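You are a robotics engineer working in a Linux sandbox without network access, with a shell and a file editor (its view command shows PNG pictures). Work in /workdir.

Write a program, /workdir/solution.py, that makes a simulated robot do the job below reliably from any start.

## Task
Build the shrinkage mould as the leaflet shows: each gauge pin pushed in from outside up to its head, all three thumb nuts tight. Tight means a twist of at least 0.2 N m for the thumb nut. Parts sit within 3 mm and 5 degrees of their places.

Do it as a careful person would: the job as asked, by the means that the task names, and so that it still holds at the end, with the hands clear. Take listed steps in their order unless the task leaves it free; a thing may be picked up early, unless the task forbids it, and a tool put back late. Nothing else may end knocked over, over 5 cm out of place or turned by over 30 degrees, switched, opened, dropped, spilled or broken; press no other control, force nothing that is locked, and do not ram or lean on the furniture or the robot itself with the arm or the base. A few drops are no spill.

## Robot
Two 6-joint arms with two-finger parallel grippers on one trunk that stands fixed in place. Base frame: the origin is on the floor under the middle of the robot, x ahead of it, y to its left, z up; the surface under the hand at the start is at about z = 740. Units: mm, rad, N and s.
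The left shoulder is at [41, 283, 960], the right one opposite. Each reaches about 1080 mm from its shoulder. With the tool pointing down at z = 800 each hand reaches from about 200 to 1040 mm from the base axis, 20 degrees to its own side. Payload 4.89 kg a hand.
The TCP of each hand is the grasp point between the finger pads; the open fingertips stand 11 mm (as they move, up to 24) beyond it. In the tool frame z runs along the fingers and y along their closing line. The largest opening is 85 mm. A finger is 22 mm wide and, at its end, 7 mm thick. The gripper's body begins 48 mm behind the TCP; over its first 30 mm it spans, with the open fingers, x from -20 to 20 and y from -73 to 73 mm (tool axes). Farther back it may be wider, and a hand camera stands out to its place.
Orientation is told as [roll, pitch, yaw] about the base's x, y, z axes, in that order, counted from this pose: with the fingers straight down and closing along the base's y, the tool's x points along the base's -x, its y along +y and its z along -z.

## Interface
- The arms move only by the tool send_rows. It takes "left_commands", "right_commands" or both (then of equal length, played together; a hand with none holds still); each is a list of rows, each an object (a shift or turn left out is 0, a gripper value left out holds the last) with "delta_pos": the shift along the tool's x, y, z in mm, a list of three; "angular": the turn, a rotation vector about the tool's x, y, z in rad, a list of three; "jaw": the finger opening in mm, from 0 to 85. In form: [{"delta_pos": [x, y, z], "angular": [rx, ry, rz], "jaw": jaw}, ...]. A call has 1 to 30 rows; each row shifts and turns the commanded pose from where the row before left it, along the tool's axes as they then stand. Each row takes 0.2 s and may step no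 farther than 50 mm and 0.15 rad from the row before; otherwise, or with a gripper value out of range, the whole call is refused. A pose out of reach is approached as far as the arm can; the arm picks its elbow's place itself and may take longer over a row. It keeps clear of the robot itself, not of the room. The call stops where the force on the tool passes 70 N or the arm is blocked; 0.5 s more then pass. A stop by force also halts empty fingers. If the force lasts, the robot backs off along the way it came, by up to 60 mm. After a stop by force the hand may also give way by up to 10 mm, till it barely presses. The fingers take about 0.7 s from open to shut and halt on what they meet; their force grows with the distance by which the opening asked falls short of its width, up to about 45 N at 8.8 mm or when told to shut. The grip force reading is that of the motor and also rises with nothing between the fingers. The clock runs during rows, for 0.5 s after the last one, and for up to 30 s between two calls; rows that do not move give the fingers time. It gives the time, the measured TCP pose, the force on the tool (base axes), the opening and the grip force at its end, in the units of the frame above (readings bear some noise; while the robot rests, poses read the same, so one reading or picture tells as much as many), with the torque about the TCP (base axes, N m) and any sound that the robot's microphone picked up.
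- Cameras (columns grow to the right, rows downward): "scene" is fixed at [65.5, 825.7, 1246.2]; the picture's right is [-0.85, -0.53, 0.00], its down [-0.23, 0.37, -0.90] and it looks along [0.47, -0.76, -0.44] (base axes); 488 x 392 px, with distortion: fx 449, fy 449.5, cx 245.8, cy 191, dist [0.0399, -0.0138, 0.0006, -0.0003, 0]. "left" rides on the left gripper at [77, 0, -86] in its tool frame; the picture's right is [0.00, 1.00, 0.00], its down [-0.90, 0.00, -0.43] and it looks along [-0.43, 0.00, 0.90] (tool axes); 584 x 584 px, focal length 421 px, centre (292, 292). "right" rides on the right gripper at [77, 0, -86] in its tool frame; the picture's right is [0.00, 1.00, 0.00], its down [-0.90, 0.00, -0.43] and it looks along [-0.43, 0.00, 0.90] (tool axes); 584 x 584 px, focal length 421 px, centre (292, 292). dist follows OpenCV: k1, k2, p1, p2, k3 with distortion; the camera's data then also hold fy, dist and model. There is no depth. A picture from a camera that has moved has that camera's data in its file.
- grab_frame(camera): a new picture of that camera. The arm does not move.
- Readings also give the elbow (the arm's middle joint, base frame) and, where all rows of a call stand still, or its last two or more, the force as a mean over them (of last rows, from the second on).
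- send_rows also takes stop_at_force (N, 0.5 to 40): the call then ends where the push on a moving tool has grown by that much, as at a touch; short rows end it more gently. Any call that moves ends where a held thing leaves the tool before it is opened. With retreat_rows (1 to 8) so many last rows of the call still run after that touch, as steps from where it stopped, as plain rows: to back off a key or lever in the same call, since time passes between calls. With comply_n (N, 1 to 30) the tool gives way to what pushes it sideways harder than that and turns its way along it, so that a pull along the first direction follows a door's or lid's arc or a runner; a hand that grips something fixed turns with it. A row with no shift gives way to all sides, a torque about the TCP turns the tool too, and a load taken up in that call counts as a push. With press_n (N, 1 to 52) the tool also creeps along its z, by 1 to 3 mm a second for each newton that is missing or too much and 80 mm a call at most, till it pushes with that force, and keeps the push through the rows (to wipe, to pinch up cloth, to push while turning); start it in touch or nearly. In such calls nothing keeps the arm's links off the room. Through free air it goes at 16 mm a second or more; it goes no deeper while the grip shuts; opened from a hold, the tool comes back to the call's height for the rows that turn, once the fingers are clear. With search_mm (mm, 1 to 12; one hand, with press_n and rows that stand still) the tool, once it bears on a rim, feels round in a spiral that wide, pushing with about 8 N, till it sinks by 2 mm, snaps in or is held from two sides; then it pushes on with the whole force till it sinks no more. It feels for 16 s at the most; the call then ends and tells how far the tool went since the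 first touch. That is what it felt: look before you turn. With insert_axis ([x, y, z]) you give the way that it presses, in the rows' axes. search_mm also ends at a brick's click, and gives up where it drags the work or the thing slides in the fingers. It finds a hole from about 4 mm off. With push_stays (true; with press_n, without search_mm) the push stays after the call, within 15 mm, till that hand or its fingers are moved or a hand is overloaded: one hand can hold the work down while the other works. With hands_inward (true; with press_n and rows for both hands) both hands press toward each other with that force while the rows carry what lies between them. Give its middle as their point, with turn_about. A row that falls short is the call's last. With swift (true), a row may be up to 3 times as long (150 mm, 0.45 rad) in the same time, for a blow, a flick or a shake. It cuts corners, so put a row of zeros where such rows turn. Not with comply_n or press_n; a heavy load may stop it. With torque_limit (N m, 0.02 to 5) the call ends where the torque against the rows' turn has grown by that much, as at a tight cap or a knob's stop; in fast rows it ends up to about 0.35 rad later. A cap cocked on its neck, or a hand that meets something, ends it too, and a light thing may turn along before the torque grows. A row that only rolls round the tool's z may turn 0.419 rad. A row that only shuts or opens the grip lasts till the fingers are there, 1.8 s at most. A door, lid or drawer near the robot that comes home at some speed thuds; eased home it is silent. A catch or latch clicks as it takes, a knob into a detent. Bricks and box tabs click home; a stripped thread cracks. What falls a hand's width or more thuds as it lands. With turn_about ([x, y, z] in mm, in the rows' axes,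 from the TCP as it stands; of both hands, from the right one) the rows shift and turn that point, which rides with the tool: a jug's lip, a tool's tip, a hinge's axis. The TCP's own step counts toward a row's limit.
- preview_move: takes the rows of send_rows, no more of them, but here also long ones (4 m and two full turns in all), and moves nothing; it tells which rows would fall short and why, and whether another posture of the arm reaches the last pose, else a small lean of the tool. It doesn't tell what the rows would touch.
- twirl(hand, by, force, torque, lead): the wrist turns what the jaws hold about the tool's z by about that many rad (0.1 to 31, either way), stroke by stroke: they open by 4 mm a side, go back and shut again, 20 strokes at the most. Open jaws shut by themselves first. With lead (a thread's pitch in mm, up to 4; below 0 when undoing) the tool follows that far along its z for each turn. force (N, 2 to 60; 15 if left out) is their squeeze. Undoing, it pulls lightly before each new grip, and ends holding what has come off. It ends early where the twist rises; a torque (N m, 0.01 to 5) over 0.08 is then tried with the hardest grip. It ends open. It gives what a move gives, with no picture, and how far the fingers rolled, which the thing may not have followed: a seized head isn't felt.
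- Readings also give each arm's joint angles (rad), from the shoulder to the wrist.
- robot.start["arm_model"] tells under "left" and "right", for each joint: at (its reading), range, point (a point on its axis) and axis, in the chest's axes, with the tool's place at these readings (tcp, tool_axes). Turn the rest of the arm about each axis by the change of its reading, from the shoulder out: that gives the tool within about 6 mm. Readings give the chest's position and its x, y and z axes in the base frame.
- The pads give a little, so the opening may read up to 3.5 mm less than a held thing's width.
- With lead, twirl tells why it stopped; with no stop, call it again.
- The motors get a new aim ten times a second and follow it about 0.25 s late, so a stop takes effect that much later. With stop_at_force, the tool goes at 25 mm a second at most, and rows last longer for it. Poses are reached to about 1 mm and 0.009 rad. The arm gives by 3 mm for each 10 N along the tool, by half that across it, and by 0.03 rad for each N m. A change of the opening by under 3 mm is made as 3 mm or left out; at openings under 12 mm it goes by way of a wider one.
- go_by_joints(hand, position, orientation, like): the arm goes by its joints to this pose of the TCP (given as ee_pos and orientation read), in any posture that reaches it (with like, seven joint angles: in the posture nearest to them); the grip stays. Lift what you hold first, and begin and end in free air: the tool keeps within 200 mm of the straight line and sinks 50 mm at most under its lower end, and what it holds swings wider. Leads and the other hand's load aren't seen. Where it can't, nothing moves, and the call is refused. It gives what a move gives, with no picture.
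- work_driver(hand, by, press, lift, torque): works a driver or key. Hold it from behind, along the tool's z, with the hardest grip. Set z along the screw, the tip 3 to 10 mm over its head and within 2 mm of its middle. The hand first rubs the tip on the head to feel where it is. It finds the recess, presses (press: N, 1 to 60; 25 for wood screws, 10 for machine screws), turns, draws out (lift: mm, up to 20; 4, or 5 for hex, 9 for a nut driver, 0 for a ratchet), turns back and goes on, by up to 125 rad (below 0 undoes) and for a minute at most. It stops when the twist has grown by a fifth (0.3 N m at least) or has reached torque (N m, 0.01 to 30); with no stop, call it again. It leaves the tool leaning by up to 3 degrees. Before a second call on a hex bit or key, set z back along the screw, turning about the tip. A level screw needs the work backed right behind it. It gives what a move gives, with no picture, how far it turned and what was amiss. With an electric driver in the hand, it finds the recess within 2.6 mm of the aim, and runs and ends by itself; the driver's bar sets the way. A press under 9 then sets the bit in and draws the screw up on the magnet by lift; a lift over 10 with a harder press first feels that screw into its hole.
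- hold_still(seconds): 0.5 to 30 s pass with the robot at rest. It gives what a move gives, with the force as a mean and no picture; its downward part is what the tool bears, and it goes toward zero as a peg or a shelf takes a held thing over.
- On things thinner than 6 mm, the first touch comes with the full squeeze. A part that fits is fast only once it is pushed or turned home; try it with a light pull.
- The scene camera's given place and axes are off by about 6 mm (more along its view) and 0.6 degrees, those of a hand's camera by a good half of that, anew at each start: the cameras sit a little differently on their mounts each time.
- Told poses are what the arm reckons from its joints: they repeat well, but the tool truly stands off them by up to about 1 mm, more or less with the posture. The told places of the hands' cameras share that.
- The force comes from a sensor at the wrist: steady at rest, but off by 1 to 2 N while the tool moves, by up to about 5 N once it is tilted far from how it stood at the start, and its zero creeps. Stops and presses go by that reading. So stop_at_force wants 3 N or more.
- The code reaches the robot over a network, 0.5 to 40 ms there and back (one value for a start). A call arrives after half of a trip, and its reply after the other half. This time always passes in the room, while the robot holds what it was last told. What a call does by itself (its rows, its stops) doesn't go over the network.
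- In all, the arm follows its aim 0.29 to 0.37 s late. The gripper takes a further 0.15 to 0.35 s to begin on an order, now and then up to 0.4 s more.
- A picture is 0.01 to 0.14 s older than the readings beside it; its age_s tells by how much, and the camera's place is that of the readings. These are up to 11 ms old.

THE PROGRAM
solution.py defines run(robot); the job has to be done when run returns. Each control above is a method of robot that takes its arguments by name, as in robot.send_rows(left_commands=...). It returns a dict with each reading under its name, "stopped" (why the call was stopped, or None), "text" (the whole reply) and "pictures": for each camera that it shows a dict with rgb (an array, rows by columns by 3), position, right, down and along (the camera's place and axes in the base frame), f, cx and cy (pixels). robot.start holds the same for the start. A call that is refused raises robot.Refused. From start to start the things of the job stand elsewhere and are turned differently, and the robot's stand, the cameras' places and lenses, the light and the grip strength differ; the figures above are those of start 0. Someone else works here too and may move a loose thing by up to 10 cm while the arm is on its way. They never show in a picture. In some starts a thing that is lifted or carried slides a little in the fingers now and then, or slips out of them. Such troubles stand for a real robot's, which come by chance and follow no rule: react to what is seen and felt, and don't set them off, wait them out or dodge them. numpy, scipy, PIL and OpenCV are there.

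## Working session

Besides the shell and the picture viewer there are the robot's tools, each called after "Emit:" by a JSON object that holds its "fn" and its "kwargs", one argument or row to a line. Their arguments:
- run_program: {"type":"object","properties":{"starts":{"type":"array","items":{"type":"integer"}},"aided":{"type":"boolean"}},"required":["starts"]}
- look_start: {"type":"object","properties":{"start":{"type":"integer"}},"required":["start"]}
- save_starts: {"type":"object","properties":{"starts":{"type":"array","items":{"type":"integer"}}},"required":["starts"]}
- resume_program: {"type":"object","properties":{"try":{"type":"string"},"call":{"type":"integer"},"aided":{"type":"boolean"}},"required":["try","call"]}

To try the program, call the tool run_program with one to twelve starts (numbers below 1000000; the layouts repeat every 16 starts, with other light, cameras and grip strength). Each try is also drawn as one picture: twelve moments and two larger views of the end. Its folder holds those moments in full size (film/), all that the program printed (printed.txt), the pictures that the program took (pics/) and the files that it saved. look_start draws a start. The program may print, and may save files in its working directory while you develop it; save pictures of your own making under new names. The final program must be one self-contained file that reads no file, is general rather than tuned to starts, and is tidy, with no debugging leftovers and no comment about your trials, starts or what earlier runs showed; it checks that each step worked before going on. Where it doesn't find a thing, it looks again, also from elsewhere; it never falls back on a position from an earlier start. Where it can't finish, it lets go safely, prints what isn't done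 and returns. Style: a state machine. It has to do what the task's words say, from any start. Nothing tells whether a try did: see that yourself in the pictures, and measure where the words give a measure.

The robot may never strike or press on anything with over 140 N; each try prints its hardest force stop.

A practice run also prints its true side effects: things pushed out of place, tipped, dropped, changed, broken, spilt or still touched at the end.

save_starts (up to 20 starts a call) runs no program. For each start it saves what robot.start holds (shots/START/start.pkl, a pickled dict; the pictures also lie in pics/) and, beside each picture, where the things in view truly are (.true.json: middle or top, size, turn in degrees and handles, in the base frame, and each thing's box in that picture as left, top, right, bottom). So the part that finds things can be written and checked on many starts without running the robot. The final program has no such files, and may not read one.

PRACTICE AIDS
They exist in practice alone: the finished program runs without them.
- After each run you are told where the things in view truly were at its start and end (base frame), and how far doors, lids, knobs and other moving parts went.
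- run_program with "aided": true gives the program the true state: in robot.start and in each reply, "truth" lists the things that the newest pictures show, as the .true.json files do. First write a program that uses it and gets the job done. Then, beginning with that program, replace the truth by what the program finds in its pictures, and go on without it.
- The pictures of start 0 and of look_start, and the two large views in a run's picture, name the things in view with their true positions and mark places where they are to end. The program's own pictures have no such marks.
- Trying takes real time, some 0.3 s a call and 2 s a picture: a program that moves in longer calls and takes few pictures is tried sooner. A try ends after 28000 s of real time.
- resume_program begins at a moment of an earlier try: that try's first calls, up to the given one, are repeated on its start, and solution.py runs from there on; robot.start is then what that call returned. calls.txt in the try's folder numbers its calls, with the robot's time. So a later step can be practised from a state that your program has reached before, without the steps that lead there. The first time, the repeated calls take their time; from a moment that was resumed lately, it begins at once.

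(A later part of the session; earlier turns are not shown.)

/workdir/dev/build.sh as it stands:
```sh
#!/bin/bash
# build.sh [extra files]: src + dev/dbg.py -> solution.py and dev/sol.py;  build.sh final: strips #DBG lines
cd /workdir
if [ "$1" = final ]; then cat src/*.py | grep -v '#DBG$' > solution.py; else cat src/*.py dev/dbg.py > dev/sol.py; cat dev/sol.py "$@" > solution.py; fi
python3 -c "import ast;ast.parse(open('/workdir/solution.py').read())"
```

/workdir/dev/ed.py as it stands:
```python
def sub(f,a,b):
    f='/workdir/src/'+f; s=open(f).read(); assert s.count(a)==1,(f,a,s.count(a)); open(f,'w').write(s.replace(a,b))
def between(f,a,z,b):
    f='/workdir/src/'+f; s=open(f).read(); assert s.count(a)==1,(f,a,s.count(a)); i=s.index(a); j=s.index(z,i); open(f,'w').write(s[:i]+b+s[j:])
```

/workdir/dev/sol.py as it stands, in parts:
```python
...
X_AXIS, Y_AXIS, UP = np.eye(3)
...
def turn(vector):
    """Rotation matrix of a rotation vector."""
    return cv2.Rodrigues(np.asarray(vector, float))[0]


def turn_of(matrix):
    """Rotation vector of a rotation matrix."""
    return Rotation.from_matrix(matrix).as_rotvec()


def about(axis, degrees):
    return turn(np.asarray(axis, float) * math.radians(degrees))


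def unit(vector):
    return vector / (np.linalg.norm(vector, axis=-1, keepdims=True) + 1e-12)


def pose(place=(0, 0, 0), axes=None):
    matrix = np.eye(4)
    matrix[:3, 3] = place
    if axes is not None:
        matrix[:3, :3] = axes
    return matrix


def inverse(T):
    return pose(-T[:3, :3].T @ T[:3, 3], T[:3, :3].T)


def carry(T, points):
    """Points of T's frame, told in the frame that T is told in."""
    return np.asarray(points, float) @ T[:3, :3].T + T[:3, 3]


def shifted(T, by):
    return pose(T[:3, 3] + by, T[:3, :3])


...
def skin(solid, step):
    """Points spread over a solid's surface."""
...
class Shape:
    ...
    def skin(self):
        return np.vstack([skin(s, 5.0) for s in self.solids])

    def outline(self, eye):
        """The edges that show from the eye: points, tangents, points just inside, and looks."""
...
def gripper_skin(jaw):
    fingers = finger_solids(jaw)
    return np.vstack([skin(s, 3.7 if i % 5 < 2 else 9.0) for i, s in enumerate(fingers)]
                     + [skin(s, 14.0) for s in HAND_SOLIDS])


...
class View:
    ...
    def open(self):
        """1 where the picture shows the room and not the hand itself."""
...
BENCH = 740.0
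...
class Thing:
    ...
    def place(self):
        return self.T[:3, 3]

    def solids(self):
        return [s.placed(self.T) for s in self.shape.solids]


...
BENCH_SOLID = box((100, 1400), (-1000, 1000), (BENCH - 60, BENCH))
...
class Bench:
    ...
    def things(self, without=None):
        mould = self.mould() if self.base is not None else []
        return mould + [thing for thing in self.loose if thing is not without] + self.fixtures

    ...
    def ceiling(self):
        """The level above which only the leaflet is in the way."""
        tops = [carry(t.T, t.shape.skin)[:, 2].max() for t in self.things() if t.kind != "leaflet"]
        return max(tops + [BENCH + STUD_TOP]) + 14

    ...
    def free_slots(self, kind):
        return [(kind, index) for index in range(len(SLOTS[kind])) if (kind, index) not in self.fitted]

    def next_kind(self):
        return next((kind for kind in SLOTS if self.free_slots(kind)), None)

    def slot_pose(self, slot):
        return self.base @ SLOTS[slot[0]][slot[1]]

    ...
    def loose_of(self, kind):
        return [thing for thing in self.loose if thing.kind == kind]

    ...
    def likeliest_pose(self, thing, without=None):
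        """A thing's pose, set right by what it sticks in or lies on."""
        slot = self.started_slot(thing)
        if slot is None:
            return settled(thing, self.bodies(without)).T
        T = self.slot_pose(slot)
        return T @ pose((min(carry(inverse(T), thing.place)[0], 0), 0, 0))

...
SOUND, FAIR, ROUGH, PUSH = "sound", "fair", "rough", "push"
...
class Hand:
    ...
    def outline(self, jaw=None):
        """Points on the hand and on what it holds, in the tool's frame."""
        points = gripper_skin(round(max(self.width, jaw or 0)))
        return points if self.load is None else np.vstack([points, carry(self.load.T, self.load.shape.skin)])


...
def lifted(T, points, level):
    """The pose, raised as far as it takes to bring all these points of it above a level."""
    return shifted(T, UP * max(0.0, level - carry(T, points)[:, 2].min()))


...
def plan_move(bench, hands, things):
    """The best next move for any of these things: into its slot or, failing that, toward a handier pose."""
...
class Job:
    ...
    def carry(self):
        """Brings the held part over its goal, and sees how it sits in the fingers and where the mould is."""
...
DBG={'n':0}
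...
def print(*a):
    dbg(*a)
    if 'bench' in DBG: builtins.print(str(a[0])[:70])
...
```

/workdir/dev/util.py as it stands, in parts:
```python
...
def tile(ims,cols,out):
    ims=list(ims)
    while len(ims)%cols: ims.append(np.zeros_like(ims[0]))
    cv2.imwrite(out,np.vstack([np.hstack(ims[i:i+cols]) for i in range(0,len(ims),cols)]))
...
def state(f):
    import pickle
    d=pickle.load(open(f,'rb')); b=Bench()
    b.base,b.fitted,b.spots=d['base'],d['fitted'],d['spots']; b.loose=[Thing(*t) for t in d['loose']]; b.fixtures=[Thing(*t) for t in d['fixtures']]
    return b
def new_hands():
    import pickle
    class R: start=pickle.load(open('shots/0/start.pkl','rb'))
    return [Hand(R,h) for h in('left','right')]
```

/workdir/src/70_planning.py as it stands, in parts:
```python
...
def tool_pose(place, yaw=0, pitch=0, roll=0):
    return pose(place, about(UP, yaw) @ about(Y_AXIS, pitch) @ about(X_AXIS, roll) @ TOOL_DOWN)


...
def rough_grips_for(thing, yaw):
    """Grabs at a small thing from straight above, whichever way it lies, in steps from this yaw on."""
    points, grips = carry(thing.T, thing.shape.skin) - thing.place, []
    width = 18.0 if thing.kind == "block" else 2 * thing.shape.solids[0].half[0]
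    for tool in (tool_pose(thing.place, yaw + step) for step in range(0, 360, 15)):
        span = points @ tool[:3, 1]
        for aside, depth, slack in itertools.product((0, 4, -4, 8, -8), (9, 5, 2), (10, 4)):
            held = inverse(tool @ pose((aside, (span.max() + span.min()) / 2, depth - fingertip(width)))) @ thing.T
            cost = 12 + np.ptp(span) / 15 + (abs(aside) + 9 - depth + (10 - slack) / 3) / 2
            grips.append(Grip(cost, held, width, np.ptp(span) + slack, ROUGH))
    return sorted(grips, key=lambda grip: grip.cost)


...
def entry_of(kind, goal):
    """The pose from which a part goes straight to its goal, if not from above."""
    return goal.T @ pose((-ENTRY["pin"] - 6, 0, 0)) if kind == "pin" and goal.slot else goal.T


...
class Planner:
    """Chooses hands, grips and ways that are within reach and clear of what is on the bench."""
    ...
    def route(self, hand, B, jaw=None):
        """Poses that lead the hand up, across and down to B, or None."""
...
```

```bash
cd /workdir
cat > dev/stress.py <<'E'
DBG['drop']=dict(wall=.4,block=.3,pin=.3,nut=.35,frame=.7)
E
cat > dev/drop.py <<'E'
"""drops parts in my own model of the bench, and sees whether the planner has a move for them"""
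import sys; sys.path.insert(0,'/workdir/dev')
from util import *
import mujoco,pickle,collections
def geom(s,extra=''):
    q=Rotation.from_matrix(s.T[:3,:3]).as_quat()[[3,0,1,2]]; h=s.half/1000
    size='%f %f'%(h[0],h[2]) if s.radii else '%f %f %f'%tuple(h)
    return '<geom type="%s" size="%s" pos="%f %f %f" quat="%f %f %f %f" %s/>'%('cylinder' if s.radii else 'box',size,*(s.T[:3,3]/1000),*q,extra)
def drop(b,thing,T,v,dice):
    static=''.join(geom(s) for s in [BENCH_SOLID]+[s for t in b.things(thing) for s in t.solids()])
    q=Rotation.from_matrix(T[:3,:3]).as_quat()[[3,0,1,2]]
    xml='<mujoco><option timestep="0.001" cone="elliptic"/><default><geom friction="0.5 0.003 0.0004" condim="6" solref="0.004 1" density="7800"/></default><worldbody>%s<body pos="%f %f %f" quat="%f %f %f %f"><freejoint/>%s</body></worldbody></mujoco>'%(static,*(T[:3,3]/1000),*q,''.join(geom(s) for s in thing.shape.solids))
    m=mujoco.MjModel.from_xml_string(xml); d=mujoco.MjData(m); d.qvel[:3]=v/1000; d.qvel[3:]=dice.normal(size=3)*0.7
    mujoco.mj_step(m,d,2500)
    return pose(d.qpos[:3]*1000,Rotation.from_quat(d.qpos[[4,5,6,3]]).as_matrix())
def case(seed,kinds):
    dice=np.random.default_rng(seed)
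    while True:
        f=dice.choice(FILES); b=state(f); k=b.next_kind()
        if k in kinds and b.loose_of(k) and dice.random()<{'frame':1,'nut':.6}.get(k,.5): break
    L=b.loose_of(k); thing=L[dice.integers(len(L))]; slot=b.free_slots(k); S=b.slot_pose(slot[dice.integers(len(slot))])
    s=max(0,dice.uniform(-.25,1)); A=thing.T
    R=A[:3,:3]@turn(s*turn_of(A[:3,:3].T@S[:3,:3])) if k!='wall' and k!='block' else about(UP,dice.uniform(-90,90)*s)@A[:3,:3]
    T=lifted(pose(A[:3,3]+s*(S-A)[:3,3],R),thing.shape.skin,b.ceiling())
    v=unit((S-A)[:3,3]*(1,1,0))*dice.uniform(0,230)*(0<s<.97)
    thing.T=drop(b,thing,T,v,dice); thing.T=b.likeliest_pose(thing,thing)
    return f,b,thing
FILES=sorted(f for r in ('009_start1','009_start7','009_start9','009_start6','010_start20','010_start21','010_start24','009_start2') for f in glob.glob('runs/%s/state_*.pkl'%r))
if __name__=='__main__':
    hands=new_hands(); tally=collections.Counter()
    for seed in range(int(sys.argv[1]),int(sys.argv[2])):
        f,b,thing=case(seed,sys.argv[3].split(',')); t=time.process_time()
        m=plan_move(b,hands,[thing]); t=time.process_time()-t
        what='NONE' if m is None else m.grip.style+('-slot' if m.goal.slot else '-air' if m.goal.in_air else '')
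        tally[thing.kind,what]+=1
        if m is None or m.grip.style in (ROUGH,PUSH) or t>12: print(seed,thing.kind,what,'in base',carry(inverse(b.base),thing.place).round(),'up',thing.T[2,:3],'%.0fs'%t,'cost %.0f'%m.cost if m else '',(m.goal.T[:3,3]-thing.place).round() if m else '',flush=True)
    print(sorted(tally.items()))
E
(timeout 550 python3 dev/drop.py 0 60 wall,block > /tmp/d1.txt 2>&1 &); timeout 550 python3 dev/drop.py 100 160 pin,nut,frame > /tmp/d2.txt 2>&1; sleep 5; cat /tmp/d1.txt /tmp/d2.txt
```

```text
Traceback (most recent call last):
  File "/workdir/dev/drop.py", line 36, in <module>
    if m is None or m.grip.style in (ROUGH,PUSH) or t>12: print(seed,thing.kind,what,'in base',carry(inverse(b.base),thing.place).round(),'up',thing.T[2,:3],'%.0fs'%t,'cost %.0f'%m.cost if m else '',(m.goal.T[:3,3]-thing.place).round() if m else '',flush=True)
                                                          ~~~~~^^^^^^^^^^^^^^^^^^^^^^^^^^^^^^^^^^^^^^^^^^^^^^^^^^^^^^^^^^^^^^^^^^^^^^^^^^^^^^^^^^^^^^^^^^^^^^^^^^^^^^^^^^^^^^^^^^^^^^^^^^^^^^^^^^^^^^^^^^^^^^^^^^^^^^^^^^^^^^^^^^^^^^^^^^^^^^^^^^^^^^^^^^^^^^^^^^^^^
TypeError: print() got an unexpected keyword argument 'flush'
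Traceback (most recent call last):
  File "/workdir/dev/drop.py", line 36, in <module>
    if m is None or m.grip.style in (ROUGH,PUSH) or t>12: print(seed,thing.kind,what,'in base',carry(inverse(b.base),thing.place).round(),'up',thing.T[2,:3],'%.0fs'%t,'cost %.0f'%m.cost if m else '',(m.goal.T[:3,3]-thing.place).round() if m else '',flush=True)
                                                          ~~~~~^^^^^^^^^^^^^^^^^^^^^^^^^^^^^^^^^^^^^^^^^^^^^^^^^^^^^^^^^^^^^^^^^^^^^^^^^^^^^^^^^^^^^^^^^^^^^^^^^^^^^^^^^^^^^^^^^^^^^^^^^^^^^^^^^^^^^^^^^^^^^^^^^^^^^^^^^^^^^^^^^^^^^^^^^^^^^^^^^^^^^^^^^^^^^^^^^^^^^
TypeError: print() got an unexpected keyword argument 'flush'
```

```bash
cd /workdir && sed -i 's/^import mujoco,pickle,collections/import mujoco,pickle,collections,builtins; print=builtins.print/' dev/drop.py; export OMP_NUM_THREADS=1 OPENBLAS_NUM_THREADS=1; timeout 550 python3 dev/drop.py 0 80 wall,block > /tmp/d1.txt 2>&1 & timeout 550 python3 dev/drop.py 100 180 pin,nut,frame > /tmp/d2.txt 2>&1; wait; cat /tmp/d1.txt /tmp/d2.txt
```

```text
23 block rough in base [ 6. -1. 36.] up [-0. -0.  1.] 3s cost 16 [187.  86. -16.]
28 wall push in base [115. 172.  13.] up [ 0.    0.91 -0.42] 4s cost 2 [13. 15.  0.]
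32 block NONE in base [ 57. -47.  36.] up [-0. -0.  1.] 5s  
37 wall push in base [-73. 137.  15.] up [ 0.   -0.85  0.52] 4s cost 12 [95.  1.  0.]
50 wall push in base [288. 111.  24.] up [ 0.    0.98 -0.2 ] 4s cost 20 [ 0. 20.  0.]
58 wall push in base [289. 112.  22.] up [ 0.    0.88 -0.47] 4s cost 22 [ 0. 20.  0.]
[(('block', 'NONE'), 1), (('block', 'fair'), 18), (('block', 'rough'), 1), (('block', 'sound'), 8), (('block', 'sound-slot'), 19), (('wall', 'fair'), 2), (('wall', 'push'), 4), (('wall', 'sound-air'), 10), (('wall', 'sound-slot'), 17)]
101 pin push in base [ 24. -49.  26.] up [ 0.84  0.09 -0.53] 50s cost 26 [  5. -19.   0.]
128 pin rough in base [ 80. 138.   7.] up [0. 0. 1.] 19s cost 21 [  22. -123.    0.]
129 pin NONE in base [ 66. -59.  50.] up [-0.82 -0.57  0.11] 12s  
132 pin NONE in base [106.  47.  23.] up [ 1. -0.  0.] 11s  
135 nut NONE in base [ 52. -57.  46.] up [-1. -0. -0.] 9s  
138 nut push in base [190. -55.   5.] up [ 1.  0. -0.] 12s cost 2 [20. -1.  0.]
145 nut NONE in base [ 19. -98.  46.] up [-1. -0. -0.] 20s  
146 pin rough in base [-240.  109.    7.] up [0. 0. 1.] 9s cost 20 [  91. -179.    0.]
147 pin rough in base [-31.   4.  23.] up [0. 0. 1.] 18s cost 20 [192. -66. -16.]
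149 pin NONE in base [50.  2. 26.] up [ 0.49  0.86 -0.11] 28s  
154 nut rough in base [ 87. 101.  30.] up [-0.11  0.08 -0.99] 27s cost 16 [-126.  -93.  -16.]
160 pin rough in base [198.  87.   7.] up [0. 0. 1.] 15s cost 21 [-130. -304.    0.]
165 nut push in base [  -8. -101.   30.] up [-0.11 -0.09 -0.99] 29s cost 25 [ -6. -19.   0.]
166 pin rough in base [ 3. 50. 23.] up [0. 0. 1.] 18s cost 19 [ -55. -136.  -16.]
174 pin rough in base [-194.    9.    7.] up [0. 0. 1.] 10s cost 19 [ 175. -139.    0.]
178 pin NONE in base [-72.  53.  23.] up [1. 0. 0.] 6s  
[(('frame', 'sound-slot'), 5), (('nut', 'NONE'), 2), (('nut', 'fair'), 36), (('nut', 'push'), 2), (('nut', 'rough'), 1), (('nut', 'sound-slot'), 1), (('pin', 'NONE'), 4), (('pin', 'fair'), 3), (('pin', 'push'), 1), (('pin', 'rough'), 6), (('pin', 'sound'), 8), (('pin', 'sound-slot'), 11)]
```

```bash
cd /workdir && python3 - <<'E'
import sys; sys.path.insert(0,'/workdir/dev')
from ed import *
P='70_planning.py'
sub(P,'''        for aside, depth, slack in itertools.product((0, 4, -4, 8, -8), (9, 5, 2), (10, 4)):
''','''        for aside, depth, slack in itertools.product((0, 4, -4, 8, -8), depths, (10, 4)):
''')
sub(P,'''    for tool in (tool_pose(thing.place, yaw + step)''','''    depths = (9, 5, 2, -4, -11) if thing.kind == "block" else (9, 5, 2)
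    for tool in (tool_pose(thing.place, yaw + step)''')
sub(P,'''depths = (9, 5, 2, -4, -11) if thing.kind == "block" else (9, 5, 2)''','''depths = [depth for depth in (9, 5, 2, -4, -11) if depth + points[:, 2].max() > 6]''')
s=open('dev/drop.py').read()
a=s.index("    L=b.loose_of(k)"); z=s.index("FILES=")
s=s[:a]+'''    hands=new_hands(); m=plan_move(b,hands,b.loose_of(k)); thing=m.thing; h=m.hand; b.loose.remove(thing)
    h.aim=thing.T@inverse(m.grip.held); h.load=Thing(k,m.grip.held); h.width=m.grip.width
    pts=np.vstack([h.outline(),gripper_skin(20)]); top=lifted(h.aim,pts,b.ceiling()); low=h.aim; h.aim=top
    R=Planner(b).route(h,lifted(entry_of(k,m.goal)@inverse(m.grip.held),pts,b.ceiling())); b.loose.append(thing)
    out=[]
    for n in range(4):
        poses=[shifted(low,(top-low)[:3,3]*s) for s in (.4,.6,.8,1,1,1)]+R+[R[-1]]*4
        i=dice.integers(len(poses)-1); v=(poses[i+1]-poses[i])[:3,3]*5
        out.append(drop(b,thing,poses[i]@m.grip.held,v,dice))
    return f,b,thing,out
'''+s[z:]
s=s.replace('''        f,b,thing=case(seed,sys.argv[3].split(',')); t=time.process_time()
''','''      f,b,thing,out=case(seed,sys.argv[3].split(','))
      for n,T in enumerate(out):
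        thing.T=T; thing.T=b.likeliest_pose(thing,thing); t=time.process_time()
''').replace("print(seed,","print(seed,n,")
open('dev/drop.py','w').write(s)
E
dev/build.sh; export OMP_NUM_THREADS=1 OPENBLAS_NUM_THREADS=1; timeout 570 python3 dev/drop.py 0 50 wall,block > /tmp/d1.txt 2>&1 & timeout 570 python3 dev/drop.py 100 135 pin,nut > /tmp/d2.txt 2>&1; wait; cat /tmp/d1.txt /tmp/d2.txt
```

```text
18 2 wall push in base [ 6. 44. 36.] up [-0.    0.41  0.91] 7s cost 24 [-20.  -0.   0.]
21 3 wall push in base [141. -32.  17.] up [ 0.01 -0.81  0.59] 2s cost 18 [-20.  -4.   0.]
25 1 wall push in base [-236.  -80.   28.] up [0.1  0.71 0.7 ] 6s cost 20 [  24. -107.    0.]
25 3 wall push in base [ -7. -83.  42.] up [0.01 0.47 0.88] 2s cost 4 [-19.   8.   0.]
28 0 wall push in base [166. 155.  16.] up [-0.   -0.82  0.57] 4s cost 5 [45. 21.  0.]
28 3 wall push in base [18. 22. 31.] up [0.   0.83 0.56] 3s cost 8 [ 5. 19.  0.]
34 0 wall push in base [ -1. -48.  30.] up [0. 1. 0.] 3s cost 19 [  1. -20.   0.]
35 2 wall push in base [ 6.  8. 30.] up [-0.  1. -0.] 4s cost 13 [   8. -110.    0.]
35 3 wall push in base [118.  79.  20.] up [-0.04 -0.83  0.56] 3s cost 22 [80. -5.  0.]
37 0 wall push in base [-46. 156.   9.] up [-0.    0.98  0.21] 3s cost 15 [109.  13.   0.]
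[(('block', 'fair'), 47), (('block', 'sound'), 10), (('block', 'sound-slot'), 63), (('wall', 'fair'), 7), (('wall', 'push'), 10), (('wall', 'sound-air'), 32), (('wall', 'sound-slot'), 31)]
102 3 pin push in base [-256.  -21.    7.] up [ 1. -0. -0.] 9s cost 25 [-6. 19.  0.]
105 1 nut push in base [  -5. -160.    5.] up [ 1.  0. -0.] 22s cost 4 [-23. -61.   0.]
107 2 nut push in base [399.  24.   5.] up [ 1.  0. -0.] 12s cost 2 [20.  2.  0.]
109 2 nut fair in base [-108.  101.   30.] up [-0.11  0.96 -0.27] 13s cost 16 [-41. 122.   1.]
110 0 nut push in base [  60. -154.    5.] up [1. 0. 0.] 18s cost 7 [ -9. 110.   0.]
111 1 nut push in base [148. -77.   5.] up [ 1. -0.  0.] 21s cost 4 [24. 44.  0.]
111 3 nut push in base [ 142. -115.    5.] up [ 1. -0. -0.] 19s cost 4 [31. 39.  0.]
112 0 nut push in base [ 345. -110.    5.] up [ 1. -0.  0.] 12s cost 2 [20.  0.  0.]
115 0 nut push in base [ 106. -145.    5.] up [ 1.  0. -0.] 19s cost 6 [76. 24.  0.]
115 1 nut rough in base [129. -55.  13.] up [-0.11  0.8   0.59] 36s cost 18 [77. 19. -0.]
115 3 nut push in base [ 118. -141.    5.] up [ 1.  0. -0.] 16s cost 5 [62. 20.  0.]
116 1 nut fair in base [ 117. -165.   14.] up [-0.11  0.73  0.67] 19s cost 3 [-88. 103.  -0.]
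116 2 nut push in base [ 17. -99.  21.] up [ 1. -0. -0.] 23s cost 22 [-3. 20.  0.]
122 2 pin NONE in base [-177.   58.    7.] up [0. 0. 1.] 19s  
130 0 nut push in base [   0. -323.    5.] up [ 1. -0. -0.] 7s cost 2 [20.  2.  0.]
130 2 nut push in base [   2. -327.    5.] up [ 1. -0. -0.] 9s cost 2 [20.  1.  0.]
[(('nut', 'fair'), 47), (('nut', 'push'), 11), (('nut', 'rough'), 1), (('nut', 'sound-slot'), 9), (('pin', 'NONE'), 1), (('pin', 'fair'), 7), (('pin', 'push'), 1), (('pin', 'sound'), 18), (('pin', 'sound-slot'), 45)]
```

```bash
cd /workdir && cat > dev/dropview.py <<'E'
import sys; sys.path.insert(0,'/workdir/dev')
from drop import *
ims=[]
for a in sys.argv[2:]:
    seed,n=map(int,a.split(':'))
    f,b,thing,out=case(seed,sys.argv[1].split(',')); thing.T=out[n]; thing.T=b.likeliest_pose(thing,thing)
    im=np.full((500,500,3),255,np.uint8); c=thing.place[:2]; sc=1.5
    sol=[(s,t) for t in b.things() for s in t.solids()]
    for s,t in sorted(sol,key=lambda st:skin(st[0],50)[:,2].max()):
        p=skin(s,3 if s.radii else 50); z=p[:,2].max()-BENCH
        h=cv2.convexHull(np.int32((p[:,:2]-c)*(sc,-sc)+250)); g=int(max(230-z*2.5,40))
        cv2.fillConvexPoly(im,h,(60,60,255) if t is thing else (g,g,g)); cv2.polylines(im,[h],True,(0,0,0),1)
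    cv2.putText(im,a+' %s z%.0f'%(thing.T[2,:3],thing.place[2]-BENCH),(5,20),0,.6,(255,0,0),2); ims.append(im)
    print(a,f,thing.place)
tile(ims,4,'/tmp/a.png')
E
python3 dev/dropview.py wall,block 18:2 21:3 25:1 25:3 28:0 28:3 34:0 35:2 35:3 37:0; cp /tmp/a.png /tmp/b.png; python3 dev/dropview.py pin,nut 122:2 115:1 116:2
```

```text
18:2 runs/009_start7/state_0237.pkl [585.78  34.56 776.31]
21:3 runs/009_start6/state_0182.pkl [ 542.44 -141.51  756.57]
25:1 runs/009_start1/state_0108.pkl [ 833.14 -266.82  767.92]
25:3 runs/009_start1/state_0108.pkl [829.02 -38.01 781.78]
28:0 runs/010_start21/state_0215.pkl [ 653.13 -144.43  755.56]
28:3 runs/010_start21/state_0215.pkl [514.87  -1.26 771.37]
34:0 runs/010_start21/state_0175.pkl [444.24  14.66 770.01]
35:2 runs/009_start6/state_0221.pkl [582.7   -6.88 770.03]
35:3 runs/009_start6/state_0221.pkl [ 653.84 -118.32  760.29]
37:0 runs/010_start20/state_0263.pkl [ 763.53 -115.89  749.17]
122:2 runs/010_start21/state_0703.pkl [544.16 194.15 747.5 ]
115:1 runs/009_start7/state_1304.pkl [708.4  -64.2  753.57]
116:2 runs/009_start9/state_1025.pkl [816.51  71.93 760.93]
```

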